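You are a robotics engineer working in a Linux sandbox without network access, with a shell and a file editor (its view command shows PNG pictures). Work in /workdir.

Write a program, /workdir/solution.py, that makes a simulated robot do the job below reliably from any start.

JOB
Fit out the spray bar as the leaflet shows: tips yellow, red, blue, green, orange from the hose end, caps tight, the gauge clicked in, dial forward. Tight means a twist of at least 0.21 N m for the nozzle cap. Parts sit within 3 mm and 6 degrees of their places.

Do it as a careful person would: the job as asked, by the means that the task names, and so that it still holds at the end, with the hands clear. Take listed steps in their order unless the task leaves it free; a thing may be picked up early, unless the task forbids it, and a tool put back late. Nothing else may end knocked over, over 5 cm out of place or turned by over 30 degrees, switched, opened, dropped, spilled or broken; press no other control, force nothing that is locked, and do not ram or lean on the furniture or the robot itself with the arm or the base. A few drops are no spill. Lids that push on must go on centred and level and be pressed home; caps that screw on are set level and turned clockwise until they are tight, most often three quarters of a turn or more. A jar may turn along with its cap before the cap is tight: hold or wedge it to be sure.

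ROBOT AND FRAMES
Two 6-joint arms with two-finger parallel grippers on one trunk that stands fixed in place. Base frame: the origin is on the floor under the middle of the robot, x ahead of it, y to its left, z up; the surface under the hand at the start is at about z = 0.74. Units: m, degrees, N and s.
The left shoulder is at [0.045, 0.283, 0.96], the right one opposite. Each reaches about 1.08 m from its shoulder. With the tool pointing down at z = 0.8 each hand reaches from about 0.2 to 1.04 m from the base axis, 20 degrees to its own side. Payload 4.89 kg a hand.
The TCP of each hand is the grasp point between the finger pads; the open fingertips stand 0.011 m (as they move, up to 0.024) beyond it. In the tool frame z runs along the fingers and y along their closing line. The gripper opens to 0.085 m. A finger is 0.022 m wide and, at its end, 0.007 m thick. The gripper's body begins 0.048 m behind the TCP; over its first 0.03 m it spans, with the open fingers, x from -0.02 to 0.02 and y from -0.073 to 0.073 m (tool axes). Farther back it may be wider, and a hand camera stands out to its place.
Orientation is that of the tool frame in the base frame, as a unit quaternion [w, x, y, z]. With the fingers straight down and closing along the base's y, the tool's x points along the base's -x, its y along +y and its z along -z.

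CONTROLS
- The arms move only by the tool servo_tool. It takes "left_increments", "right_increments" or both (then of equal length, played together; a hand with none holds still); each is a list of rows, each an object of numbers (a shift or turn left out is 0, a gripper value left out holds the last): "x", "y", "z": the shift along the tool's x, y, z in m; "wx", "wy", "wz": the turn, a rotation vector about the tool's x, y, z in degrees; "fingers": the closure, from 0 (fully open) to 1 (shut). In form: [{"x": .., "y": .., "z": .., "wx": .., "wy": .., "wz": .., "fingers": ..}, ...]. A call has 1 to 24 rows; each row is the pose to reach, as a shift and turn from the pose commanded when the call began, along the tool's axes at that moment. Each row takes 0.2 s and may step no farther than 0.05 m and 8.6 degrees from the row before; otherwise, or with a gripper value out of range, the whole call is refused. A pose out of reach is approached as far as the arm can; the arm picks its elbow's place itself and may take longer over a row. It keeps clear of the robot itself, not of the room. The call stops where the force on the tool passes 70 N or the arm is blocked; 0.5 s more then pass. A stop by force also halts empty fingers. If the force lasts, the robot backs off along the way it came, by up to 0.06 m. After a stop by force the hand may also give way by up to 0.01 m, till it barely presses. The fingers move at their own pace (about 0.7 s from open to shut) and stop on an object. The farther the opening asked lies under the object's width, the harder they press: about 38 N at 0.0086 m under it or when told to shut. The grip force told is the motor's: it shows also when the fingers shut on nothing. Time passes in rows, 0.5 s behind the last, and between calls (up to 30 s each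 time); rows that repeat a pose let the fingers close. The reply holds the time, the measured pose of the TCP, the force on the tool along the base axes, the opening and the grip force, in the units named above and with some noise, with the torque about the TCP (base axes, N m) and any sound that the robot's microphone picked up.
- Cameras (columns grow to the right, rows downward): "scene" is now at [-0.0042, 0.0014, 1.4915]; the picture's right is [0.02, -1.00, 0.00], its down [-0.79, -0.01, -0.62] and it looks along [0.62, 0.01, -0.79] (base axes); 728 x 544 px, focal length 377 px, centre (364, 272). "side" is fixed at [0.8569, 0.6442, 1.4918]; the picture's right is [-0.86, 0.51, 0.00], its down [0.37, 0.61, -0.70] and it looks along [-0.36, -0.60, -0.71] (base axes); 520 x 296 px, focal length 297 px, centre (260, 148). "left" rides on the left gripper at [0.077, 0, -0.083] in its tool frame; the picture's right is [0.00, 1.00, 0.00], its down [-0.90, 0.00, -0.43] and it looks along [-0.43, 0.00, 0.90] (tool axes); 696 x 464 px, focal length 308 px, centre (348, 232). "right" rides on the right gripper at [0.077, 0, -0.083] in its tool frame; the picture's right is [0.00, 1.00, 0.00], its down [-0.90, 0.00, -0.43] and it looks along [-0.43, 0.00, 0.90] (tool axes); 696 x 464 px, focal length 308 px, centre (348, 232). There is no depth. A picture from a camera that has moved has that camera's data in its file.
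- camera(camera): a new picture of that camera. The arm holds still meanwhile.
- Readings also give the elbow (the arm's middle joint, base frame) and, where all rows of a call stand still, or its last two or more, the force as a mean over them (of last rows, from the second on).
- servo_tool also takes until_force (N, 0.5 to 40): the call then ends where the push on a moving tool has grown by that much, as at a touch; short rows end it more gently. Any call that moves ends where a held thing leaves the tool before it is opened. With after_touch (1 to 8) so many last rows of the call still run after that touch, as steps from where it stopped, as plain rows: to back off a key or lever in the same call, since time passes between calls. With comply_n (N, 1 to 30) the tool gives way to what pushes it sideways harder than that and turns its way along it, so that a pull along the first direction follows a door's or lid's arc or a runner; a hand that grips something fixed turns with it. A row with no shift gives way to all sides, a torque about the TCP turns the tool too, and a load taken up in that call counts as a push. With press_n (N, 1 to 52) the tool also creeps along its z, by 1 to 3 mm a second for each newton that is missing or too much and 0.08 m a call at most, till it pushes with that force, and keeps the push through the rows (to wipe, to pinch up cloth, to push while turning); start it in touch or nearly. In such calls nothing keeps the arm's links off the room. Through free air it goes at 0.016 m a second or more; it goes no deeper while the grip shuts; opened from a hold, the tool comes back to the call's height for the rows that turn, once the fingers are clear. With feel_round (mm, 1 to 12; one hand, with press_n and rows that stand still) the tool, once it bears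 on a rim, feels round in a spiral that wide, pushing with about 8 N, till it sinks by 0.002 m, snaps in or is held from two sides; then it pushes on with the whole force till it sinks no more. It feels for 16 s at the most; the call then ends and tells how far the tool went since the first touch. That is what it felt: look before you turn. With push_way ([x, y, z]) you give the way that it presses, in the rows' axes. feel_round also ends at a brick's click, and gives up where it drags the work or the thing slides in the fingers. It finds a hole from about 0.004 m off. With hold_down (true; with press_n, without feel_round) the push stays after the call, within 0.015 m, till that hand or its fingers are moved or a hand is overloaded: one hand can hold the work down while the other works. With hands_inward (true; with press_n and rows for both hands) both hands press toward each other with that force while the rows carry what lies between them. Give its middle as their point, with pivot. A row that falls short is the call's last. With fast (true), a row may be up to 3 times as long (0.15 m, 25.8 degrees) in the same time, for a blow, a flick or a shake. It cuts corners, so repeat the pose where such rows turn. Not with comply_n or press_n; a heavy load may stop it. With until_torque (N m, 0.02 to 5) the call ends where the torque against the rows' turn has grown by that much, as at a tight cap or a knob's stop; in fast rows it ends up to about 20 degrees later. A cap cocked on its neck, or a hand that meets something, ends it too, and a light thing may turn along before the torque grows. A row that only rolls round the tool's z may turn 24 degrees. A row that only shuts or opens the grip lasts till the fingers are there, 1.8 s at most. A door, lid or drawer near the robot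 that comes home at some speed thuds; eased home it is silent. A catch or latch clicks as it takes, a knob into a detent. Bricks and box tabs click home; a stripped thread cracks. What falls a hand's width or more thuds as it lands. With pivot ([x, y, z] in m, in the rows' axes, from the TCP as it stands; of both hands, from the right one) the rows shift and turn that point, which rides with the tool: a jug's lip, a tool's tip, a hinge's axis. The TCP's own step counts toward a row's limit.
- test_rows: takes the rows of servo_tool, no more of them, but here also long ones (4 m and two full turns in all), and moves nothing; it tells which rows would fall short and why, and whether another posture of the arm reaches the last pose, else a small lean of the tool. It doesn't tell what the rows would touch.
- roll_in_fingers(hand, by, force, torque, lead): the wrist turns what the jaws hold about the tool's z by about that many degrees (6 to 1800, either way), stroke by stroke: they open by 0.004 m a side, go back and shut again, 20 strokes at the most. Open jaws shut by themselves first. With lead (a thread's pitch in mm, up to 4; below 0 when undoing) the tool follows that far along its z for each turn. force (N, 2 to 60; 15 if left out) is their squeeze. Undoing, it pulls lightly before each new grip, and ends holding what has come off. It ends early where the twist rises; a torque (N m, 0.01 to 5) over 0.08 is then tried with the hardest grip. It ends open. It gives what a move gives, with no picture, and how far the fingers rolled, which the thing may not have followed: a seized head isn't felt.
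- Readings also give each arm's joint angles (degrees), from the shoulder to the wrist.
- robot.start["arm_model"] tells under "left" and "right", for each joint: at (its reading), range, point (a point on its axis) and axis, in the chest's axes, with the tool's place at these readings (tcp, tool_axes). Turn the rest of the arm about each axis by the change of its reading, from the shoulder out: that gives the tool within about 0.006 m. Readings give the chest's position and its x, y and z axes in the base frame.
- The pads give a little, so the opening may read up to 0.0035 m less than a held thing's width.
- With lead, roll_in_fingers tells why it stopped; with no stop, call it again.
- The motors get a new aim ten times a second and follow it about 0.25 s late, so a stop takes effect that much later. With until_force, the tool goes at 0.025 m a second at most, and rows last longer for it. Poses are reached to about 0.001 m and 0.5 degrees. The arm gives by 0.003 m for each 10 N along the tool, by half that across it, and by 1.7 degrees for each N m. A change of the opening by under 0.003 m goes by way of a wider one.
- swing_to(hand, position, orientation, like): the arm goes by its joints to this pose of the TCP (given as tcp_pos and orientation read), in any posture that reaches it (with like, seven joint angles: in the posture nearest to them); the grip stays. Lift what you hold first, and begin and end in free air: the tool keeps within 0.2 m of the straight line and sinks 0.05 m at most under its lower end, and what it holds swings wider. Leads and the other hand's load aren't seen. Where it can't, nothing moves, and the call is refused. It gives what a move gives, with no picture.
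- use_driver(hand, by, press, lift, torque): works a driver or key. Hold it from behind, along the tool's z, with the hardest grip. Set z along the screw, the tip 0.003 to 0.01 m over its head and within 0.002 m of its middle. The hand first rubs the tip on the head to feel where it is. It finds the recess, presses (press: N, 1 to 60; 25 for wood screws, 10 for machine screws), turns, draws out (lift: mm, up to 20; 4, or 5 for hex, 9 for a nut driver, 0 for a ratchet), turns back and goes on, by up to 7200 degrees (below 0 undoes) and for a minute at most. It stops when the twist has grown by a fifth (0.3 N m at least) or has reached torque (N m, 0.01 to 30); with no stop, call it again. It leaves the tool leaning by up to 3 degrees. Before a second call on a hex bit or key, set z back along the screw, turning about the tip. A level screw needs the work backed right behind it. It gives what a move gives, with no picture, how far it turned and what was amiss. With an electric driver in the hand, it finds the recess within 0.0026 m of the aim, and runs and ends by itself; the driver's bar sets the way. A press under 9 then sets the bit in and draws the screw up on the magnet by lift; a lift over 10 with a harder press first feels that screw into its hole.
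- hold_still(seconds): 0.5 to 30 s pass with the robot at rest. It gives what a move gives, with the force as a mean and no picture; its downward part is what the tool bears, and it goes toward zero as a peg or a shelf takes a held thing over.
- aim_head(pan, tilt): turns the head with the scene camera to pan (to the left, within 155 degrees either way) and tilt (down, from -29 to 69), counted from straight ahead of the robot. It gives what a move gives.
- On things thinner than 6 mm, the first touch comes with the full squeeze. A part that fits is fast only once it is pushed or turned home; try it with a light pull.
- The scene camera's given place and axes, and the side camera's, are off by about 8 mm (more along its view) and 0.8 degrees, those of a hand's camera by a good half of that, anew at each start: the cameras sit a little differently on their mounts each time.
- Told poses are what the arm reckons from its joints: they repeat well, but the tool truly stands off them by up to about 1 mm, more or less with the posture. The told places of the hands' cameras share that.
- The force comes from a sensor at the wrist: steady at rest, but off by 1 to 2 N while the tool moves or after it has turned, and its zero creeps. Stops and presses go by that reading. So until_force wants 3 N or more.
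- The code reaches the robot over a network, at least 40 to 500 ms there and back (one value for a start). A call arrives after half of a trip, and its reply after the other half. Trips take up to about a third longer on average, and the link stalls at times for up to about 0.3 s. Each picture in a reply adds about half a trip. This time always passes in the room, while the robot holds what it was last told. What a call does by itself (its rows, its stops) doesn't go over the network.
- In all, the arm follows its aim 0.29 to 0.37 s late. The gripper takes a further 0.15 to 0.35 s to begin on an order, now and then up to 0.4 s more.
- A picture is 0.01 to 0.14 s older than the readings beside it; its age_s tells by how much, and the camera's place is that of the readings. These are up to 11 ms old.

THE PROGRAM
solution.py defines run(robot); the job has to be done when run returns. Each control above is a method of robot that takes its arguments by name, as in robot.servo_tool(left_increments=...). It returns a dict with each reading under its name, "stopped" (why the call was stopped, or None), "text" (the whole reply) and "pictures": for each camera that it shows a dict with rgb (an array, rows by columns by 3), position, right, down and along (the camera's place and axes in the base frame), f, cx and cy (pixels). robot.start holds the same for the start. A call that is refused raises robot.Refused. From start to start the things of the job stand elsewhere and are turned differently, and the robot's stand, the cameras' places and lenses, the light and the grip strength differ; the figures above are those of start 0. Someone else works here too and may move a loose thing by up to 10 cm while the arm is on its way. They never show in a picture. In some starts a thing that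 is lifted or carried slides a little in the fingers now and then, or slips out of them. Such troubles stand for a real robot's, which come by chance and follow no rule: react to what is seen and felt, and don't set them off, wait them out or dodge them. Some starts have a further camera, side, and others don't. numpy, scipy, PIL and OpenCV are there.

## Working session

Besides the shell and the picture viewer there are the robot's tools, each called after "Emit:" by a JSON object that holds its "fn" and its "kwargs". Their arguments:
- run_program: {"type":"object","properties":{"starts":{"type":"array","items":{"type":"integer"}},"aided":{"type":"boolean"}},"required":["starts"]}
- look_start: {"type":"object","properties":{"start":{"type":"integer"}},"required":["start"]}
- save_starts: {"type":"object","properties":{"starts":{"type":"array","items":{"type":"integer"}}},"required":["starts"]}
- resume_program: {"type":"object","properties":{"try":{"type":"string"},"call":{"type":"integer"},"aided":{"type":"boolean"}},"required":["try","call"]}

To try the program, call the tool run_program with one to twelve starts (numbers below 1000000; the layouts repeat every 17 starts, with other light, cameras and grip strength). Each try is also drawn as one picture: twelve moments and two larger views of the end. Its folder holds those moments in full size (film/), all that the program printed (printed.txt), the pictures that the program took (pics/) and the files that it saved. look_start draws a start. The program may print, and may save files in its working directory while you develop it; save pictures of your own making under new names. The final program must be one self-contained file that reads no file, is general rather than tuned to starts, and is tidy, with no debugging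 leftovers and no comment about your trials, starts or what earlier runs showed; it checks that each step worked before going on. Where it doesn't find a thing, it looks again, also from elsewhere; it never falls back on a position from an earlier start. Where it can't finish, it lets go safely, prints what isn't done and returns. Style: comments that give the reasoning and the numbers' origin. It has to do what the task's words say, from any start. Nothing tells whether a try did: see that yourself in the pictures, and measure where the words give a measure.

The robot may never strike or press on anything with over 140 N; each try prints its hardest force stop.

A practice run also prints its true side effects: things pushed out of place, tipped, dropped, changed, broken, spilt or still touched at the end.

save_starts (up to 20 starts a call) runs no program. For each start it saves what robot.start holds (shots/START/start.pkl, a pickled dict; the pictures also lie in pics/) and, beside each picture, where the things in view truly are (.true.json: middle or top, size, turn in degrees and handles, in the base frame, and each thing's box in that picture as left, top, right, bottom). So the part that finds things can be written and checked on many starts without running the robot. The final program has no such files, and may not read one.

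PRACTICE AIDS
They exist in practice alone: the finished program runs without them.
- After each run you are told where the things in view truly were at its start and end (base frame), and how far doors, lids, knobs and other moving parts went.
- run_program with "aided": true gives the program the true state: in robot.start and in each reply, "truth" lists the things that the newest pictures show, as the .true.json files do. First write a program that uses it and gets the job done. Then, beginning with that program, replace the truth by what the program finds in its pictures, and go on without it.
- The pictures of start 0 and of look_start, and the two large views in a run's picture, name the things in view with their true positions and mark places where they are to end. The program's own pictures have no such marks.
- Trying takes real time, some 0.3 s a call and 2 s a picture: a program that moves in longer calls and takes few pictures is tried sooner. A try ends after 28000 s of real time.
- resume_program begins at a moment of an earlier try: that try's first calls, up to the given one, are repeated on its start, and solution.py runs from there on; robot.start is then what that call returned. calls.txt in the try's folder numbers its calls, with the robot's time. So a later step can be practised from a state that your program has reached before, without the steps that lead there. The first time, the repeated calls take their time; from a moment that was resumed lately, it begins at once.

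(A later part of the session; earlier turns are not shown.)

```bash
cd /workdir && sed -n 1381,1824p solution.py
```

```text
    thing.tried.append(stance.tool)
    arm.grip(stance.opening)
    arm.travel(stance.tool.shifted(0.04 * way_out(stance.tool)), Relief(table))
    pose, share = find_near([arm.look()], kind, stance.part, level_shifts(4 * MM), (1, 1, 0.1, 0.1, 0.1, 0.1))
    if share < LEAST_SHARE or apart(pose.p, stance.part.p) > 3 * MM:
        if len(thing.tried) == 1:
            raise Setback(f"the {kind.name} is no longer where it was seen")
        pose = stance.part  # two rounds of close views that agree outweigh this one
    goal = pose @ grip.tool
    arm.move(goal.shifted(0.035 * way_out(stance.tool)), SETTLED)
    fingers = hand_skins(round(grip.width, 3))[0]
    gap = stance.tool.out(fingers)[:, 2].min() - table.bar.p[2]
    if gap > 2 * MM:
        arm.feel(goal, 3 * MM)
    elif not arm.feel(goal.shifted(3 * MM * UP), 3 * MM):
        # A flat part needs all the depth there is, so the fingertips feel for the table.
        arm.feel(goal.shifted(-1.5 * MM * UP), 0.5 * MM, 3)
    if arm.pose.p[2] > goal.p[2] + 2 * MM:
        raise Setback(f"a finger met something beside the {kind.name}")
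    arm.grip(0)
    if abs(arm.width - grip.width) > 3 * MM:
        arm.grip(stance.opening)
        raise Setback(f"the fingers did not close on the {kind.name} as planned")
    held, arm.pinch = arm.pose.inverse() @ pose, arm.width
    arm.load = Thing(kind, held.shifted([0, -held.out(grip.point)[1], 0]))  # the pads centre it between them
    if arm.go(arm.pose.shifted(0.03 * way_out(stance.tool)), 5 * MM, until_force=15)["stopped"]:
        arm.load = None
        arm.grip(stance.opening)
        raise Setback(f"the {kind.name} did not come up freely")
    table.things.remove(thing)


def let_go(arm, opening):
    """Open the fingers and rise clear; returns the part as it was left."""
    left, arm.load = Thing(arm.load.kind, arm.pose @ arm.load.pose), None
    arm.grip(opening)
    arm.move(arm.pose.shifted(0.04 * way_out(arm.pose)))
    return left


def set_down(arm, R, spot, opening, table):
    """Lower the load on a spot of the table, with the tool turned by R, till it touches."""
    load = np.concatenate(arm.load.solids()) @ R.T
    goal = Pose(spot - R @ arm.load.middle * [1, 1, 0] - load[:, 2].min() * UP, R)
    relief = Relief(table)
    arm.flip(False, relief)
    arm.travel(goal.shifted(0.03 * UP), relief)
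    if not arm.feel(goal.shifted(5 * MM * UP), 3 * MM):
        arm.feel(goal.shifted(-8 * MM * UP), 0.7 * MM, 3)
    table.things.append(let_go(arm, opening))


def look_at_place(arm, place, over, relief):
    """Look at a place from either side of a pose over it; returns the views in which hand and load don't hide it."""
    sights = []
    aside, rise = 0.07 if arm.flipped or place.kind is GAUGE else 0.045, 0 if arm.flipped else 0.025
    for side in (-1, 1):
        arm.hover(over.shifted(over.R @ [0, aside * side, -0.075] * [1, 1, 0] + rise * UP), relief)
        view = arm.look()
        for solid in arm.load.solids() if arm.load else []:
            view.blot(view.open, view.tool.out(solid), 3)
        sights.append((view, view.open))
    return [view for view, _ in best_sights(sights, arm.bar.out(place.home.p + place.depth * UP))]


def find_fitted(place, views, bar):
    """The part as the views show it in or close by its place."""
    kind = place.kind
    shifts = grid(range(-2, 3), range(-2, 3), range(-1, 13)).reshape(-1, 3) * MM  # if it is amiss, it is mostly high
    pose, share = find_near(views, kind, bar @ place.home, shifts, (2, 2, 2, 0.5, 0.5, 8))
    seen, _ = match_poses([(view, view.open) for view in views], kind, [pose], level_shifts(MM))
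    return Thing(kind, faced_right(views, pose) if kind is GAUGE else pose, (seen.match + share) / 2)


def is_home(place, views, bar):
    """Whether the views show the part in its place, within the 3 mm and 6 degrees that are allowed."""
    if not views:
        return False
    home, top, seen = bar @ place.home, place.kind.height * UP, find_fitted(place, views, bar)
    off = home.into(seen.pose.out(top)) - top
    turned = 0 if place.kind.round else angle_between(seen.pose.R[:, 0], home.R[:, 0])
    # A black cap on a black neck and the shiny gauge match less well. No part can sit lower than its place.
    return (seen.match > (0.4 if place.kind in (CAP, GAUGE) else 0.58) and turned < 5
            and np.abs(off[:2]).max() < 2.8 * MM and off[2] < 2.5 * MM)


def find_load(arm):
    """Measure how the load sits between the pads.

    One camera can't tell how a part has slid, only that it has. Such a part is set down and taken afresh.
    """
    view, kind, before = arm.look(), arm.load.kind, arm.load.pose
    shifts = np.outer(np.arange(-8, 8.1, 0.5) * MM, view.tool.R[:, 0])
    pose, share = find_near([view], kind, view.tool @ before, shifts, (2, 0.4, 0.2, 1, 1, 1), view.tool.R)
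    held = view.tool.inverse() @ pose
    # A cap may settle from its ribs onto its flats; on any other part the opening stays as it is.
    if (share < LEAST_SHARE or np.linalg.norm(held.p - before.p) > 2.4 * MM
            or abs(arm.width - arm.pinch) > (2.8 if kind is CAP else 1.2) * MM):
        raise Setback(f"the {kind.name} has slid in the fingers")
    arm.load.pose = held


def held_over(arm, R, foot):
    """The tool's pose, turned by R, that has the load's foot on a point."""
    return Pose(foot - R @ arm.load.pose.p, R)


def holds_fast(arm):
    """Whether the load stays where it is under a pull of 3 N."""
    return arm.feel(arm.pose.shifted(4 * MM * UP), 0.4 * MM, 3)


# A part goes in from 1.2 mm off. These offsets (mm) are tried in turn, along the pads and across them.
SEARCH = [(0, 0), (1.7, 0), (-1.7, 0), (0.8, 1.4), (-0.8, -1.4), (-0.8, 1.4), (0.8, -1.4), (3.4, 0), (-3.4, 0)]


def insert(plan, home):
    """Lower the load into its place, lifting it and trying next to that wherever it lands on a rim."""
    arm, place, R = plan.arm, plan.place, plan.leave.tool.R
    across = unit(R[:, 1] * [1, 1, 0])
    rim = home + place.depth * UP
    # A strainer drops the last stretch by itself; the others are lowered till they bear.
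    if place.kind is STRAINER:
        lowest, enough = plan.leave.part.p[2], place.depth - 6 * MM
    else:
        lowest, enough = home[2] - 6 * MM, MM if place.kind is CAP else place.depth / 2
    force = 8 if place.kind in (CAP, GAUGE) else 5
    for offset in SEARCH:
        foot = rim + np.array(offset) @ [np.cross(UP, across), across] * MM
        arm.move(held_over(arm, R, foot + 0.02 * UP))
        find_load(arm)
        arm.move(held_over(arm, R, foot + 4 * MM * UP), SETTLED)
        if not arm.feel(held_over(arm, R, foot - 5 * MM * UP), MM, force):
            arm.feel(held_over(arm, R, np.r_[foot[:2], lowest]), 1.5 * MM, force)
        short = arm.pose.out(arm.load.pose.p)[2] - home[2]
        # A cap on the neck's rim is only 2 mm higher than on its thread, but the thread holds it.
        if short < enough or place.kind is CAP and short < 6.5 * MM and holds_fast(arm):
            return
        arm.move(arm.pose.shifted((place.depth + 5 * MM - short) * UP))
    raise Setback(f"the {place.kind.name} would not go in")


def click_in(arm):
    """Push the gauge home and try it with a light pull. Its catch takes at 4 N and lets go at 5 to 6 N."""
    if not any("snap" in sound for sound in arm.sounds):
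        arm.feel(arm.pose.shifted(-10 * MM * UP), force=12)
    pushed, holds = arm.pose, holds_fast(arm)
    arm.feel(pushed.shifted(-6 * MM * UP), force=8)
    if not ("snap" in arm.sounds[-1] if arm.sounds else holds):
        raise Setback("the gauge has not clicked in")


def tighten(arm, place, relief):
    """Screw down the cap that rests on its thread, held with the fingertips 3.5 mm above its foot."""
    goal = arm.rolled(Pose(arm.bar.out(place.home.p) + (3.5 * MM + fingertip(31 * MM)) * UP, TOOL_DOWN), 0)
    arm.grip(44 * MM)
    arm.travel(goal.shifted(0.03 * UP), relief)
    if arm.feel(goal, 3 * MM):
        raise Setback("a finger met the cap")
    # The thread has a pitch of 2 mm and runs for three turns. 0.32 N m is half as much again as is asked for;
    # should the pads slip before that, 0.26 N m will do.
    rolled, stopped = 0, None
    for _ in range(5):
        reply = arm.read(arm.robot.roll_in_fingers(hand=arm.side, by=max(1300 - rolled, 360), force=15, lead=2,
                                                   torque=0.32 if rolled < 1250 else 0.26))
        rolled, stopped = rolled + reply["fingers rolled"], reply["stopped"]
        if stopped:
            break
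    arm.move(arm.pose.shifted(0.04 * UP))
    if "torque asked for" not in str(stopped):
        raise Setback("the cap did not come tight")
    # A cap that binds askew resists as well, but only one that has run true ends 6 mm lower.
    if not is_home(place, look_at_place(arm, place, arm.pose, relief), arm.bar.shifted(-6 * MM * UP)):
        raise Setback("the cap is not seen to be screwed down")


def fit(plan, table):
    """Carry the load to its place, measure both, put it in and see that it is home."""
    arm, place, relief = plan.arm, plan.place, Relief(table)
    home = arm.bar.out(place.home.p)
    over = held_over(arm, plan.leave.tool.R, home + (place.depth + 0.02) * UP)
    arm.flip(plan.leave.flipped, relief)
    views = look_at_place(arm, place, over, relief)
    if not views:
        raise Setback("the place could not be seen past the hand")
    if place.beneath and not is_home(place.beneath, views, arm.bar):
        table.filled.remove(place.beneath)
        table.astray[place.beneath] = home
        raise Setback(f"{place.beneath.name} is not seen to be home")
    # The arm errs differently in each posture, and its camera with it, so the place is measured in this one.
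    expected = arm.bar @ place.landmark.pose
    seen, share = find_near(views, place.landmark.kind, expected, level_shifts(3 * MM), (2, 2, 0.7, 0.1, 0.1, 0.1))
    if share > LEAST_SHARE:
        # A tip has a millimetre of play, which is more than the arm errs by in its usual posture.
        home += (seen.p - expected.p) * (0.5 * arm.flipped if place.kind is CAP else 1)
    arm.sounds.clear()
    insert(plan, home)
    if place.kind is GAUGE:
        click_in(arm)
    let_go(arm, plan.leave.opening)
    if not is_home(place, look_at_place(arm, place, over, relief), arm.bar):
        table.astray[place] = home
        raise Setback(f"{place.name} is not seen to be home")
    table.filled.append(place)
    arm.flip(False, Relief(table))


# ----------------------------------------------------------------------------------------- the job

TRIES = 12  # for each place; a part that has to be turned over takes two or three of them


class Job:
    """One arm works at a time, while the other waits at the side."""

    def __init__(self, robot):
        self.robot, self.arms = robot, [Arm(robot, "left"), Arm(robot, "right")]
        self.arm, self.table, self.plan, self.surveys = self.arms[0], None, None, 0
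        self.tries, self.tight = dict.fromkeys(PLACES, 0), []

    def park(self, arm):
        aside = Pose([0.45, 0.58 * arm.sign, 1.1], TOOL_DOWN)
        if np.linalg.norm(arm.pose.p - aside.p) < 0.02:
            return
        if self.table:
            relief = Relief(self.table)
            arm.flip(False, relief)
            arm.travel(aside, relief)
        else:
            arm.move(aside)

    def hand_over(self, arm):
        if arm is not self.arm:
            self.park(self.arm)
        self.arm = arm
        if self.table:
            self.table.reckon_from(arm.bar)

    def find_bar(self, arm):
        """Measure the bar and the mount of the arm's camera; returns the views that it took."""
        bar = self.arms[0].bar
        for aim in (None, (0, 50), (15, 55), (-15, 55), (0, 42), (30, 50), (-30, 50)):
            if aim:
                self.park(arm)
                self.robot.aim_head(pan=aim[0], tilt=aim[1])
            if aim or not bar:
                bar = find_bar_roughly(View(self.robot.camera(camera="scene")["pictures"]["scene"]))
            if not bar:
                continue
            # Turning and leaning the hand tells an error of the mount from an error of the bar's place.
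            target, views = bar.out([0.04 - 0.06 * arm.sign, 0, NECK_TOP]), []
            for yaw, lean, distance in ((0, 0, 0.24), (80, 0, 0.22), (0, 20, 0.22),
                                        (-90, 25, 0.24), (-90, 0, 0.22), (-160, 0, 0.24)):
                R = tool_axes(yaw * arm.sign, [-lean * arm.sign, 0, 0])
                arm.go(Pose(target - R @ CAMERA.out([0, 0, distance]), R))
                views.append(arm.look())
            mount, bar, error = calibrate(views, bar) or (None, None, np.inf)
            if error < 0.5:
                arm.mount, arm.bar = mount, bar
                return views
        raise Setback("the bar was not found")

    def sweep(self, arm):
        """Views of an arm's half of the table from above the leaflet's height, from new places each time."""
        yaw = (0, -70, 70)[self.surveys % 3] * arm.sign
        R, views = tool_axes(yaw), []
        arm.move(arm.within_reach(arm.pose.shifted(max(0, TABLE_Z + 0.25 - arm.pose.p[2]) * UP)))
        arm.grip(FULL_OPENING)
        for out, ys in ((0.11, (0.09, -0.03, -0.16, -0.29)), (0.33, (-0.29, -0.16, -0.03, 0.09))):
            for y in ys:
                tool = arm.within_reach(Pose(arm.bar.out([0.04 - out * arm.sign, y, 0.33]) - R @ CAMERA_AT, R))
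                if self.table:
                    arm.hover(tool, Relief(self.table))
                else:
                    arm.move(tool)
                views.append(arm.look())
        return views

    def survey(self, sought=None):
        """Look over the whole table with both hands."""
        views = []
        for arm in sorted(self.arms, key=lambda arm: arm is not self.arm):
            self.hand_over(arm)
            views += [] if arm.bar else self.find_bar(arm)
            views += self.sweep(arm)
        self.surveys += 1
        self.table = self.table or Table(self.arm.bar)
        self.table.update(views, sought)

    def look_round(self, spot):
        """Close views of a spot from four sides."""
        arm, relief, views = self.arm, Relief(self.table), []
        over = Pose(np.r_[spot[:2], max(TABLE_Z + 0.135, spot[2] + 0.1)], TOOL_DOWN)
        for roll in np.array([135, 45, -45, -135]) * (1 if arm.posture(arm.pose)[1] > 0 else -1):
            arm.hover(arm.rolled(over, roll) @ Pose([0.055, 0, 0]), relief)
            if not views:
                arm.grip(FULL_OPENING)
            views.append(arm.look())
        return views

    def inspect(self, thing):
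        """Look closely at where a thing was; returns it as it is now."""
        table, views = self.table, self.look_round(thing.middle)
        table.things.remove(thing)
        for radius in (0.08, 0.2):
            if thing.middle[2] > TABLE_Z + 0.06:
                self.find_perched(thing.kind, thing.pose.p, views)
            else:
                table.update(views, thing.kind, thing.middle, radius)
            found = min(table.loose(thing.kind), key=lambda other: apart(other.middle, thing.middle), default=None)
            if found and apart(found.middle, thing.middle) < 0.03:
                found.tried = thing.tried if apart(found.middle, thing.middle) < 2 * MM else []
                return found
        raise Setback(f"the {thing.kind.name} is no longer where it was seen")

    def find_perched(self, kind, foot, views):
        """Look for a part that rests up on the bar near a point, and note it as loose."""
        thing = identify([(view, view.open) for view in views], kind, foot)
        if thing.match > LEAST_MATCH + 0.1 * (kind is CAP):  # a neck is as black as a cap
            self.table.things.append(thing)

    def trace(self, place, last_seen):
        """Look for a part that has gone astray: in its place, on it, and round where it was last."""
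        home = self.table.bar.out(place.home.p)
        if apart(home, last_seen) < 0.08:
            self.hand_over(min(self.arms, key=lambda arm: apart(arm.base, home)))
        views = self.look_round(home if apart(home, last_seen) < 0.08 else last_seen * [1, 1, 0])
        self.table.update(views, place.kind, last_seen, 0.22)
        if apart(home, last_seen) < 0.08:
            if place.kind is not GAUGE and is_home(place, views, self.table.bar):  # a gauge is to be felt home
                self.table.filled.append(place)
            else:
                self.find_perched(place.kind, home, views)

    def choose_plan(self, arms, thing, place):
        """The best way to fit a thing, or else to bring it to where it can be fitted from; None if there is neither."""
        relief, plans = Relief(self.table, thing), []
        for arm in arms if place else []:
            if not any(plan.cost < 2 for plan in plans):
                plans += filter(None, [plan_fitting(arm, thing, place, relief)])
        if not any(plan.cost < DETOUR for plan in plans):
            left, right = (arm.reaches(self.table.ground) for arm in self.arms)
            spot = relief.free_spot(thing.middle, left & right)
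            plans += filter(None, [plan_setting_down(arm, thing, spot, relief) for arm in arms])
        return min(plans, key=lambda plan: plan.cost, default=None)

    def choose_thing(self, place):
        """The part to go for, with a plan. If all that fit are hemmed in, it is a neighbour to be cleared away."""
        # The places are filled from the hose end on, so the part nearest to that end has the shortest way.
        fitting = sorted(self.table.loose(place.kind), key=lambda thing: self.table.bar.into(thing.middle)[0])
        neighbours = [other for kind in KINDS if kind is not place.kind for other in self.table.loose(kind)
                      if any(apart(other.middle, thing.middle) < 0.05 for thing in fitting)]
        last_resort = None
        for thing in fitting + neighbours:
            between = (thing.middle + self.table.bar.out(place.home.p)) / 2
            plan = self.choose_plan(sorted(self.arms, key=lambda arm: apart(arm.base, between)), thing,
                                    place if thing in fitting else None)
            if plan and plan.cost < SQUEEZE:
                return thing, plan
            if plan and thing in fitting:
                last_resort = thing, plan
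        if last_resort:
            return last_resort
        self.tries[place] += 2
        self.survey(place.kind)
        raise Setback(f"no {place.kind.name} was at hand, so the table was looked over again")

    def fasten(self, place):
        """Tighten a cap, with the arm at work unless that would be nearly stretched out."""
        home = self.table.bar.out(place.home.p)
        self.hand_over(min(self.arms, key=lambda arm: max(apart(arm.base, home), 0.8) - 0.01 * (arm is self.arm)))
        tighten(self.arm, place, Relief(self.table))
        self.tight.append(place)

    def work_on(self, place):
        """Make one move towards filling a place: fit a part, or set it down where it is easier to take."""
        if place in self.table.astray:
            return self.trace(place, self.table.astray.pop(place))
        if place in self.table.filled:
            return self.fasten(place)
        thing, plan = self.choose_thing(place)
        self.hand_over(plan.arm)
        thing = self.inspect(thing)
        plan = self.plan = self.choose_plan([self.arm], thing, place if thing.kind is place.kind else None)
        if not plan:
            raise Setback(f"there is no room for the fingers round the {thing.kind.name}")
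        take(plan, thing, self.table)
        if plan.place:
            fit(plan, self.table)
        else:
            spot = np.r_[plan.leave.part.out(thing.kind.middle)[:2], self.table.bar.p[2]]
            set_down(self.arm, plan.leave.tool.R, spot, plan.leave.opening, self.table)

    def recover(self, place):
        """After a setback: rise clear, and set down whatever is still held the way it was picked up."""
        arm, table = self.arm, self.table
        for attempt in range(5):
            try:
                if arm.load and arm.width < 4 * MM:
                    arm.load, table.astray[place] = None, arm.pose.p
                arm.move(arm.within_reach(arm.pose.shifted(0.045 * way_out(arm.pose))))
                if arm.load:
                    taken = self.plan.take.tool
                    # Failing an easy spot, one as far out as where it was taken is sure to be within reach.
                    as_far = np.abs(apart(table.ground, arm.base) - apart(taken.p, arm.base)) < 0.01
                    spot = Relief(table).free_spot(taken.p, arm.reaches(table.ground) if attempt < 2 else as_far)
                    R = turn((bearing(spot - arm.base) - bearing(taken.p - arm.base)) * UP) @ taken.R
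                    # The fingers open wide, as a part that has slid may hang on the ledges behind the pads.
                    set_down(arm, R, spot, arm.pinch + 35 * MM, table)
                arm.flip(False, Relief(table))
                return
            except (Setback, self.robot.Refused) as setback:
                print(f"While getting clear: {setback}")
        if arm.load:  # rather than dropped, it is lowered on the spot till something bears it
            arm.feel(Pose(np.r_[arm.pose.p[:2], TABLE_Z], arm.pose.R), 3 * MM)
            table.astray[place] = let_go(arm, arm.width + 10 * MM).middle

    def places_left(self):
        filled = self.table.filled if self.table else []
        return [place for place in PLACES if place not in (self.tight if place.kind is CAP else filled)]

    def fit_out(self):
        for arm in self.arms:
            self.park(arm)
        self.survey()
        while ready := [place for place in self.places_left()
                        if self.tries[place] < TRIES and place.beneath not in self.places_left()]:
            self.tries[ready[0]] += 1
            try:
                self.work_on(ready[0])
            except (Setback, self.robot.Refused) as setback:
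                print(f"Setback with {ready[0].name}: {setback}")
                self.recover(ready[0])


def run(robot):
    job = Job(robot)
    for step in (job.fit_out, lambda: job.park(job.arm)):
        try:
            step()
        except (Setback, robot.Refused) as setback:
            print(f"Stopped: {setback}")
    left = job.places_left()
    print("Not done: " + ", ".join(place.name for place in left) if left else "The spray bar is fitted out.")
```

Emit:
{"fn": "run_program", "kwargs": {"starts": [5000,5001,5002,5003,5004,5005,5006,5007]}}

```text
start 5000: the program ran to its end; ended at 1599 s after 798 calls; force stops 0; side effects: none; picture: runs/033_start5000/film.png
truly, at the start (base frame, m): nozzle strainer middle [0.546, 0.032, 0.754], turned 126.0 degrees; yellow nozzle tip middle [0.751, -0.135, 0.751], turned 36.0 degrees; nozzle strainer middle [0.671, 0.1, 0.754], turned -127.0 degrees; red nozzle tip middle [0.561, -0.125, 0.751], turned 84.0 degrees; nozzle strainer middle [0.682, 0.395, 0.754], turned -67.0 degrees; blue nozzle tip middle [0.835, -0.101, 0.751], turned 162.0 degrees; nozzle strainer middle [0.801, 0.266, 0.754], turned -31.0 degrees; green nozzle tip middle [0.854, -0.16, 0.751], turned 106.0 degrees; nozzle strainer middle [0.814, -0.027, 0.754], turned 114.0 degrees; orange nozzle tip middle [0.608, -0.244, 0.751], turned 147.0 degrees; nozzle cap middle [0.765, 0.374, 0.749], turned -123.0 degrees; nozzle cap middle [0.819, 0.209, 0.749], turned 33.0 degrees; nozzle cap middle [0.723, 0.441, 0.749], turned -98.0 degrees; nozzle cap middle [0.772, 0.144, 0.749], turned 97.0 degrees; nozzle cap middle [0.829, 0.104, 0.749], turned -77.0 degrees; pressure gauge middle [0.763, 0.037, 0.754], turned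 -177.0 degrees
truly, at the end (base frame, m): nozzle strainer middle [0.714, 0.09, 0.81], turned 139.0 degrees; yellow nozzle tip middle [0.714, 0.285, 0.831], turned 72.0 degrees; nozzle strainer middle [0.714, 0.155, 0.81], turned -147.0 degrees; red nozzle tip middle [0.715, 0.22, 0.831], turned 111.0 degrees; nozzle strainer middle [0.714, 0.285, 0.81], turned -72.0 degrees; blue nozzle tip middle [0.714, 0.155, 0.831], turned -179.0 degrees; nozzle strainer middle [0.715, 0.22, 0.81], turned -51.0 degrees; green nozzle tip middle [0.714, 0.09, 0.831], turned 129.0 degrees; nozzle strainer middle [0.715, 0.025, 0.81], turned 142.0 degrees; orange nozzle tip middle [0.715, 0.025, 0.831], turned 165.0 degrees; nozzle cap middle [0.715, 0.22, 0.822], turned -158.0 degrees; nozzle cap middle [0.715, 0.155, 0.822], turned 103.0 degrees; nozzle cap middle [0.715, 0.285, 0.822], turned -136.0 degrees; nozzle cap middle [0.715, 0.09, 0.822], turned 73.0 degrees; nozzle cap middle [0.715, 0.025, 0.822], turned -66.0 degrees; pressure gauge middle [0.715, -0.05, 0.828], turned -91.0 degrees
Setback with the red tip on neck 2: the red tip has slipped out of the fingers
Setback with the cap on neck 5: the cap has slid in the fingers
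The spray bar is fitted out.

start 5001: the program ran to its end; ended at 1657 s after 701 calls; force stops 0; side effects: none; picture: runs/033_start5001/film.png
truly, at the start (base frame, m): nozzle strainer middle [0.672, 0.189, 0.754], turned 81.0 degrees; yellow nozzle tip middle [0.673, -0.076, 0.751], turned -32.0 degrees; nozzle strainer middle [0.833, 0.112, 0.754], turned 5.0 degrees; red nozzle tip middle [0.558, 0.077, 0.751], turned 121.0 degrees; nozzle strainer middle [0.758, 0.485, 0.754], turned -134.0 degrees; blue nozzle tip middle [0.555, -0.015, 0.751], turned 18.0 degrees; nozzle strainer middle [0.785, -0.139, 0.754], turned -84.0 degrees; green nozzle tip middle [0.684, 0.05, 0.756], turned 125.0 degrees; nozzle strainer middle [0.79, 0.002, 0.747], turned 79.0 degrees; orange nozzle tip middle [0.566, -0.175, 0.751], turned 124.0 degrees; nozzle cap middle [0.513, 0.123, 0.749], turned -93.0 degrees; nozzle cap middle [0.458, 0.204, 0.749], turned -100.0 degrees; nozzle cap middle [0.734, 0.366, 0.749], turned 97.0 degrees; nozzle cap middle [0.513, -0.226, 0.749], turned 2.0 degrees; nozzle cap middle [0.911, -0.212, 0.749], turned 106.0 degrees; pressure gauge middle [0.794, -0.316, 0.776], turned -19.0 degrees
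truly, at the end (base frame, m): yellow nozzle tip middle [0.715, 0.235, 0.831], turned -27.0 degrees; nozzle strainer middle [0.715, 0.105, 0.81], turned -7.0 degrees; red nozzle tip middle [0.715, 0.17, 0.831], turned 131.0 degrees; blue nozzle tip middle [0.715, 0.105, 0.831], turned 27.0 degrees; nozzle strainer middle [0.716, -0.025, 0.81], turned -72.0 degrees; green nozzle tip middle [0.715, 0.04, 0.831], turned 111.0 degrees; nozzle strainer middle [0.715, 0.04, 0.81], turned 24.0 degrees; orange nozzle tip middle [0.715, -0.025, 0.831], turned 137.0 degrees; nozzle cap middle [0.715, 0.105, 0.822], turned -101.0 degrees; nozzle cap middle [0.715, 0.17, 0.822], turned -112.0 degrees; nozzle cap middle [0.715, 0.235, 0.822], turned 73.0 degrees; nozzle cap middle [0.715, -0.025, 0.822], turned 4.0 degrees; nozzle cap middle [0.715, 0.04, 0.822], turned 122.0 degrees; pressure gauge middle [0.715, -0.1, 0.828], turned -90.0 degrees
The spray bar is fitted out.

start 5002: the program ran to its end; ended at 2004 s after 777 calls; force stops 0; side effects: none; picture: runs/033_start5002/film.png
truly, at the start (base frame, m): nozzle strainer middle [0.648, 0.084, 0.747], turned -98.0 degrees; yellow nozzle tip middle [0.665, -0.029, 0.751], turned -45.0 degrees; nozzle strainer middle [0.798, 0.11, 0.754], turned 110.0 degrees; red nozzle tip middle [0.809, 0.28, 0.751], turned 155.0 degrees; nozzle strainer middle [0.776, 0.102, 0.747], turned 72.0 degrees; blue nozzle tip middle [0.8, -0.193, 0.751], turned -144.0 degrees; nozzle strainer middle [0.612, 0.349, 0.754], turned 24.0 degrees; green nozzle tip middle [0.764, 0.001, 0.751], turned -104.0 degrees; nozzle strainer middle [0.764, 0.277, 0.754], turned 94.0 degrees; orange nozzle tip middle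 [0.781, -0.06, 0.751], turned -35.0 degrees; nozzle cap middle [0.796, 0.496, 0.749], turned 1.0 degrees; nozzle cap middle [0.942, 0.277, 0.749], turned 177.0 degrees; nozzle cap middle [0.827, 0.156, 0.749], turned -176.0 degrees; nozzle cap middle [0.833, 0.035, 0.749], turned -54.0 degrees; nozzle cap middle [0.529, -0.096, 0.749], turned -177.0 degrees; pressure gauge middle [0.848, -0.05, 0.776], turned 89.0 degrees
truly, at the end (base frame, m): nozzle strainer middle [0.715, -0.025, 0.81], turned 63.0 degrees; yellow nozzle tip middle [0.714, 0.235, 0.831], turned -39.0 degrees; nozzle strainer middle [0.715, 0.105, 0.81], turned 113.0 degrees; red nozzle tip middle [0.715, 0.17, 0.831], turned 146.0 degrees; nozzle strainer middle [0.716, 0.04, 0.81], turned -6.0 degrees; blue nozzle tip middle [0.715, 0.106, 0.831], turned -121.0 degrees; nozzle strainer middle [0.715, 0.235, 0.81], turned 13.0 degrees; green nozzle tip middle [0.716, 0.04, 0.831], turned -121.0 degrees; nozzle strainer middle [0.715, 0.17, 0.81], turned 82.0 degrees; orange nozzle tip middle [0.714, -0.025, 0.831], turned -30.0 degrees; nozzle cap middle [0.715, 0.235, 0.822], turned -30.0 degrees; nozzle cap middle [0.715, 0.17, 0.822], turned -137.0 degrees; nozzle cap middle [0.715, 0.105, 0.822], turned -171.0 degrees; nozzle cap middle [0.715, 0.04, 0.822], turned -64.0 degrees; nozzle cap middle [0.715, -0.025, 0.822], turned 167.0 degrees; pressure gauge middle [0.715, -0.1, 0.828], turned -90.0 degrees
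Setback with the gauge in the coupler: the gauge is no longer where it was seen
The spray bar is fitted out.

start 5003: the program ran to its end; ended at 1619 s after 725 calls; force stops 0; side effects: none; picture: runs/033_start5003/film.png
truly, at the start (base frame, m): nozzle strainer middle [0.511, 0.252, 0.754], turned -143.0 degrees; yellow nozzle tip middle [0.476, -0.002, 0.751], turned -178.0 degrees; nozzle strainer middle [0.486, 0.213, 0.754], turned 131.0 degrees; red nozzle tip middle [0.804, 0.182, 0.751], turned 87.0 degrees; nozzle strainer middle [0.732, -0.062, 0.754], turned -39.0 degrees; blue nozzle tip middle [0.712, -0.111, 0.75], turned 102.0 degrees; nozzle strainer middle [0.707, 0.167, 0.754], turned 153.0 degrees; green nozzle tip middle [0.4, -0.089, 0.751], turned 148.0 degrees; nozzle strainer middle [0.631, 0.398, 0.754], turned 34.0 degrees; orange nozzle tip middle [0.492, -0.055, 0.751], turned -99.0 degrees; nozzle cap middle [0.682, 0.294, 0.749], turned -133.0 degrees; nozzle cap middle [0.924, 0.257, 0.749], turned -10.0 degrees; nozzle cap middle [0.466, 0.102, 0.749], turned 4.0 degrees; nozzle cap middle [0.383, -0.059, 0.749], turned -115.0 degrees; nozzle cap middle [0.684, -0.24, 0.749], turned 143.0 degrees; pressure gauge middle [0.594, -0.272, 0.776], turned -151.0 degrees
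truly, at the end (base frame, m): nozzle strainer middle [0.664, 0.12, 0.81], turned -174.0 degrees; yellow nozzle tip middle [0.665, 0.185, 0.831], turned -158.0 degrees; nozzle strainer middle [0.665, 0.055, 0.81], turned 131.0 degrees; red nozzle tip middle [0.665, 0.12, 0.831], turned 78.0 degrees; nozzle strainer middle [0.665, -0.075, 0.81], turned -30.0 degrees; blue nozzle tip middle [0.665, 0.055, 0.831], turned 131.0 degrees; nozzle strainer middle [0.665, -0.01, 0.81], turned 135.0 degrees; green nozzle tip middle [0.665, -0.01, 0.831], turned -138.0 degrees; nozzle strainer middle [0.664, 0.185, 0.81], turned -8.0 degrees; orange nozzle tip middle [0.664, -0.075, 0.831], turned -110.0 degrees; nozzle cap middle [0.665, 0.185, 0.822], turned 154.0 degrees; nozzle cap middle [0.665, 0.12, 0.822], turned -37.0 degrees; nozzle cap middle [0.665, 0.055, 0.822], turned -6.0 degrees; nozzle cap middle [0.665, -0.01, 0.822], turned -138.0 degrees; nozzle cap middle [0.665, -0.075, 0.822], turned 136.0 degrees; pressure gauge middle [0.665, -0.15, 0.828], turned -90.0 degrees
Setback with the strainer in neck 5: the fingers did not close on the strainer as planned
Setback with the strainer in neck 5: the strainer is no longer where it was seen
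The spray bar is fitted out.

start 5004: the program ran to its end; ended at 1593 s after 760 calls; force stops 0; side effects: none; picture: runs/033_start5004/film.png
truly, at the start (base frame, m): nozzle strainer middle [0.474, 0.287, 0.754], turned -86.0 degrees; yellow nozzle tip middle [0.633, -0.102, 0.768], turned 131.0 degrees; nozzle strainer middle [0.699, 0.11, 0.754], turned -111.0 degrees; red nozzle tip middle [0.663, 0.162, 0.751], turned 178.0 degrees; nozzle strainer middle [0.539, 0.386, 0.754], turned -101.0 degrees; blue nozzle tip middle [0.67, 0.224, 0.748], turned -45.0 degrees; nozzle strainer middle [0.44, 0.103, 0.754], turned -90.0 degrees; green nozzle tip middle [0.419, 0.018, 0.751], turned 23.0 degrees; nozzle strainer middle [0.561, 0.133, 0.754], turned -108.0 degrees; orange nozzle tip middle [0.505, -0.147, 0.751], turned 24.0 degrees; nozzle cap middle [0.555, 0.56, 0.749], turned -147.0 degrees; nozzle cap middle [0.715, 0.531, 0.749], turned -129.0 degrees; nozzle cap middle [0.806, 0.406, 0.749], turned -134.0 degrees; nozzle cap middle [0.733, -0.147, 0.749], turned 17.0 degrees; nozzle cap middle [0.634, -0.114, 0.749], turned -102.0 degrees; pressure gauge middle [0.717, 0.016, 0.776], turned 146.0 degrees
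truly, at the end (base frame, m): nozzle strainer middle [0.615, 0.22, 0.81], turned -92.0 degrees; yellow nozzle tip middle [0.615, 0.285, 0.831], turned -173.0 degrees; nozzle strainer middle [0.614, 0.09, 0.81], turned -106.0 degrees; red nozzle tip middle [0.614, 0.22, 0.831], turned 175.0 degrees; nozzle strainer middle [0.615, 0.286, 0.81], turned -77.0 degrees; blue nozzle tip middle [0.615, 0.155, 0.831], turned -179.0 degrees; nozzle strainer middle [0.614, 0.025, 0.81], turned -93.0 degrees; green nozzle tip middle [0.614, 0.09, 0.831], turned 24.0 degrees; nozzle strainer middle [0.615, 0.155, 0.81], turned -93.0 degrees; orange nozzle tip middle [0.614, 0.025, 0.831], turned -40.0 degrees; nozzle cap middle [0.615, 0.285, 0.822], turned 170.0 degrees; nozzle cap middle [0.615, 0.22, 0.822], turned -170.0 degrees; nozzle cap middle [0.615, 0.155, 0.822], turned -164.0 degrees; nozzle cap middle [0.615, 0.025, 0.822], turned 13.0 degrees; nozzle cap middle [0.615, 0.09, 0.822], turned -34.0 degrees; pressure gauge middle [0.615, -0.05, 0.828], turned -90.0 degrees
Setback with the cap on neck 2: the cap is no longer where it was seen
Setback with the cap on neck 2: the cap is no longer where it was seen
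The spray bar is fitted out.

start 5005: the program ran to its end; ended at 1666 s after 697 calls; force stops 0; side effects: none; picture: runs/033_start5005/film.png
truly, at the start (base frame, m): nozzle strainer middle [0.492, -0.142, 0.754], turned -80.0 degrees; yellow nozzle tip middle [0.737, -0.139, 0.751], turned -65.0 degrees; nozzle strainer middle [0.754, 0.13, 0.754], turned 101.0 degrees; red nozzle tip middle [0.748, 0.001, 0.751], turned -64.0 degrees; nozzle strainer middle [0.666, 0.314, 0.754], turned -99.0 degrees; blue nozzle tip middle [0.737, 0.062, 0.751], turned -44.0 degrees; nozzle strainer middle [0.583, 0.235, 0.754], turned 174.0 degrees; green nozzle tip middle [0.47, -0.26, 0.751], turned 88.0 degrees; nozzle strainer middle [0.641, 0.031, 0.759], turned -97.0 degrees; orange nozzle tip middle [0.525, -0.347, 0.751], turned 75.0 degrees; nozzle cap middle [0.454, 0.309, 0.749], turned -89.0 degrees; nozzle cap middle [0.869, 0.248, 0.749], turned 35.0 degrees; nozzle cap middle [0.783, 0.262, 0.749], turned -171.0 degrees; nozzle cap middle [0.499, -0.273, 0.749], turned -94.0 degrees; nozzle cap middle [0.857, -0.344, 0.749], turned -153.0 degrees; pressure gauge middle [0.704, -0.272, 0.776], turned -133.0 degrees
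truly, at the end (base frame, m): nozzle strainer middle [0.665, -0.125, 0.81], turned -92.0 degrees; yellow nozzle tip middle [0.665, 0.136, 0.831], turned -48.0 degrees; nozzle strainer middle [0.665, 0.005, 0.81], turned 98.0 degrees; red nozzle tip middle [0.665, 0.071, 0.831], turned -66.0 degrees; blue nozzle tip middle [0.665, 0.005, 0.831], turned -50.0 degrees; green nozzle tip middle [0.665, -0.059, 0.831], turned 135.0 degrees; nozzle strainer middle [0.666, -0.06, 0.81], turned -67.0 degrees; orange nozzle tip middle [0.665, -0.125, 0.831], turned 102.0 degrees; nozzle cap middle [0.665, 0.135, 0.822], turned -108.0 degrees; nozzle cap middle [0.665, 0.005, 0.822], turned 4.0 degrees; nozzle cap middle [0.665, 0.07, 0.822], turned 153.0 degrees; nozzle cap middle [0.665, -0.06, 0.822], turned -85.0 degrees; nozzle cap middle [0.665, -0.125, 0.822], turned 130.0 degrees; pressure gauge middle [0.665, -0.2, 0.828], turned -90.0 degrees
The spray bar is fitted out.

start 5006: the program ran to its end; ended at 1649 s after 709 calls; force stops 0; side effects: none; picture: runs/033_start5006/film.png
truly, at the start (base frame, m): nozzle strainer middle [0.568, 0.213, 0.754], turned -174.0 degrees; yellow nozzle tip middle [0.768, -0.169, 0.751], turned 94.0 degrees; nozzle strainer middle [0.675, 0.176, 0.754], turned -90.0 degrees; red nozzle tip middle [0.797, 0.248, 0.751], turned 15.0 degrees; nozzle strainer middle [0.561, 0.045, 0.754], turned 39.0 degrees; blue nozzle tip middle [0.506, -0.081, 0.748], turned 69.0 degrees; nozzle strainer middle [0.819, 0.116, 0.754], turned 7.0 degrees; green nozzle tip middle [0.688, -0.025, 0.756], turned -40.0 degrees; nozzle strainer middle [0.59, 0.331, 0.754], turned 150.0 degrees; orange nozzle tip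 middle [0.55, -0.241, 0.751], turned 120.0 degrees; nozzle cap middle [0.746, 0.345, 0.749], turned -43.0 degrees; nozzle cap middle [0.722, 0.264, 0.749], turned 85.0 degrees; nozzle cap middle [0.849, 0.365, 0.749], turned 48.0 degrees; nozzle cap middle [0.712, -0.255, 0.749], turned -40.0 degrees; nozzle cap middle [0.798, -0.071, 0.749], turned -102.0 degrees; pressure gauge middle [0.812, -0.315, 0.776], turned -11.0 degrees
truly, at the end (base frame, m): nozzle strainer middle [0.715, 0.12, 0.81], turned -175.0 degrees; yellow nozzle tip middle [0.715, 0.185, 0.831], turned 90.0 degrees; nozzle strainer middle [0.715, 0.054, 0.81], turned -106.0 degrees; red nozzle tip middle [0.715, 0.12, 0.831], turned 7.0 degrees; nozzle strainer middle [0.715, -0.075, 0.81], turned 34.0 degrees; blue nozzle tip middle [0.715, 0.054, 0.831], turned 57.0 degrees; nozzle strainer middle [0.715, -0.01, 0.81], turned -4.0 degrees; green nozzle tip middle [0.715, -0.01, 0.831], turned -27.0 degrees; nozzle strainer middle [0.716, 0.185, 0.81], turned 133.0 degrees; orange nozzle tip middle [0.714, -0.075, 0.831], turned 160.0 degrees; nozzle cap middle [0.715, 0.12, 0.822], turned -77.0 degrees; nozzle cap middle [0.715, 0.055, 0.822], turned 153.0 degrees; nozzle cap middle [0.715, 0.185, 0.822], turned 23.0 degrees; nozzle cap middle [0.715, -0.075, 0.822], turned -50.0 degrees; nozzle cap middle [0.715, -0.01, 0.822], turned -130.0 degrees; pressure gauge middle [0.715, -0.15, 0.828], turned -90.0 degrees
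The spray bar is fitted out.

start 5007: the program ran to its end; ended at 1527 s after 683 calls; force stops 0; side effects: none; picture: runs/033_start5007/film.png
truly, at the start (base frame, m): nozzle strainer middle [0.639, 0.34, 0.754], turned 168.0 degrees; yellow nozzle tip middle [0.541, 0.086, 0.751], turned 7.0 degrees; nozzle strainer middle [0.667, 0.087, 0.754], turned 36.0 degrees; red nozzle tip middle [0.535, -0.094, 0.751], turned -32.0 degrees; nozzle strainer middle [0.844, 0.144, 0.754], turned -23.0 degrees; blue nozzle tip middle [0.655, -0.319, 0.751], turned 175.0 degrees; nozzle strainer middle [0.81, 0.094, 0.754], turned 20.0 degrees; green nozzle tip middle [0.662, -0.185, 0.751], turned -24.0 degrees; nozzle strainer middle [0.553, -0.006, 0.754], turned -60.0 degrees; orange nozzle tip middle [0.641, -0.111, 0.751], turned -140.0 degrees; nozzle cap middle [0.462, 0.105, 0.749], turned -86.0 degrees; nozzle cap middle [0.731, 0.338, 0.749], turned -70.0 degrees; nozzle cap middle [0.805, 0.331, 0.749], turned -33.0 degrees; nozzle cap middle [0.847, -0.296, 0.749], turned -30.0 degrees; nozzle cap middle [0.812, 0.007, 0.749], turned -26.0 degrees; pressure gauge middle [0.828, -0.135, 0.776], turned -114.0 degrees
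truly, at the end (base frame, m): nozzle strainer middle [0.715, 0.185, 0.81], turned 155.0 degrees; yellow nozzle tip middle [0.715, 0.184, 0.831], turned 17.0 degrees; nozzle strainer middle [0.715, -0.01, 0.81], turned 25.0 degrees; red nozzle tip middle [0.715, 0.119, 0.831], turned -5.0 degrees; nozzle strainer middle [0.715, 0.12, 0.81], turned -25.0 degrees; blue nozzle tip middle [0.715, 0.055, 0.831], turned -158.0 degrees; nozzle strainer middle [0.714, 0.055, 0.81], turned 17.0 degrees; green nozzle tip middle [0.715, -0.011, 0.831], turned -16.0 degrees; nozzle strainer middle [0.715, -0.076, 0.81], turned -69.0 degrees; orange nozzle tip middle [0.715, -0.076, 0.831], turned -126.0 degrees; nozzle cap middle [0.715, 0.055, 0.822], turned -96.0 degrees; nozzle cap middle [0.715, 0.185, 0.822], turned -101.0 degrees; nozzle cap middle [0.715, 0.12, 0.822], turned -54.0 degrees; nozzle cap middle [0.715, -0.075, 0.822], turned -2.0 degrees; nozzle cap middle [0.715, -0.01, 0.822], turned -37.0 degrees; pressure gauge middle [0.715, -0.15, 0.828], turned -90.0 degrees
The spray bar is fitted out.
```

View /workdir/runs/033_start5000/film.png

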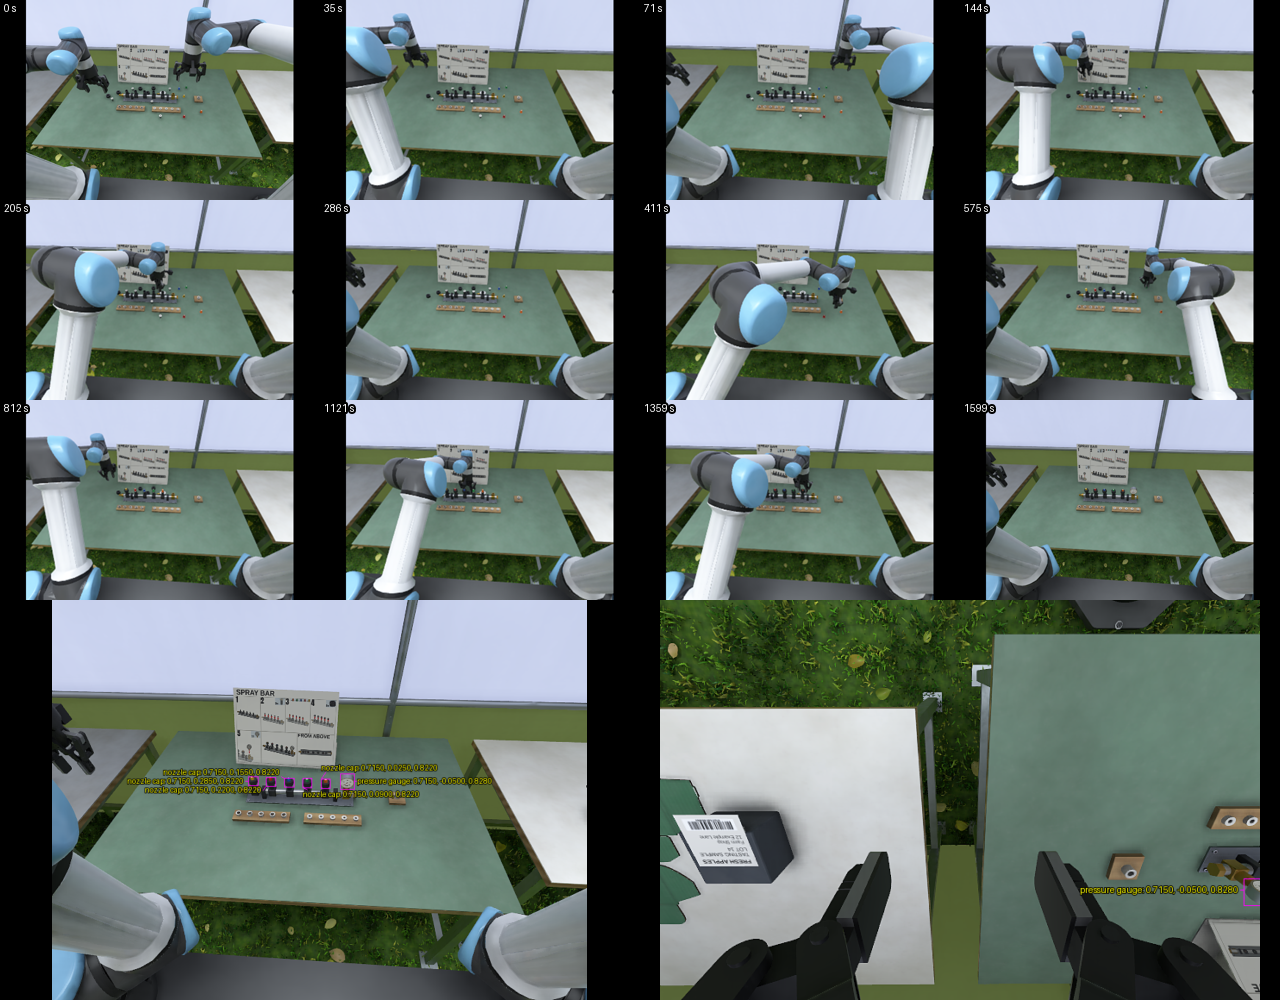

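```bash
cd /workdir && ls runs/033_start5000 && cat runs/033_start5000/printed.txt && grep -n -i "left the tool\|thud" runs/033_start5000/calls.txt | cut -c1-250 | head; sed -n 1,3p runs/033_start5000/calls.txt | cut -c1-250; md5sum solution.py
```

```text
calls.txt
film
film.png
pics
printed.txt
solution.py
Setback with the red tip on neck 2: the red tip has slipped out of the fingers
Setback with the cap on neck 5: the cap has slid in the fingers
The spray bar is fitted out.
1 1.9 s servo_tool
2 4.7 s servo_tool
3 4.8 s camera
1bc4648bae13cb423f021475c0cfe1ad  solution.py
```

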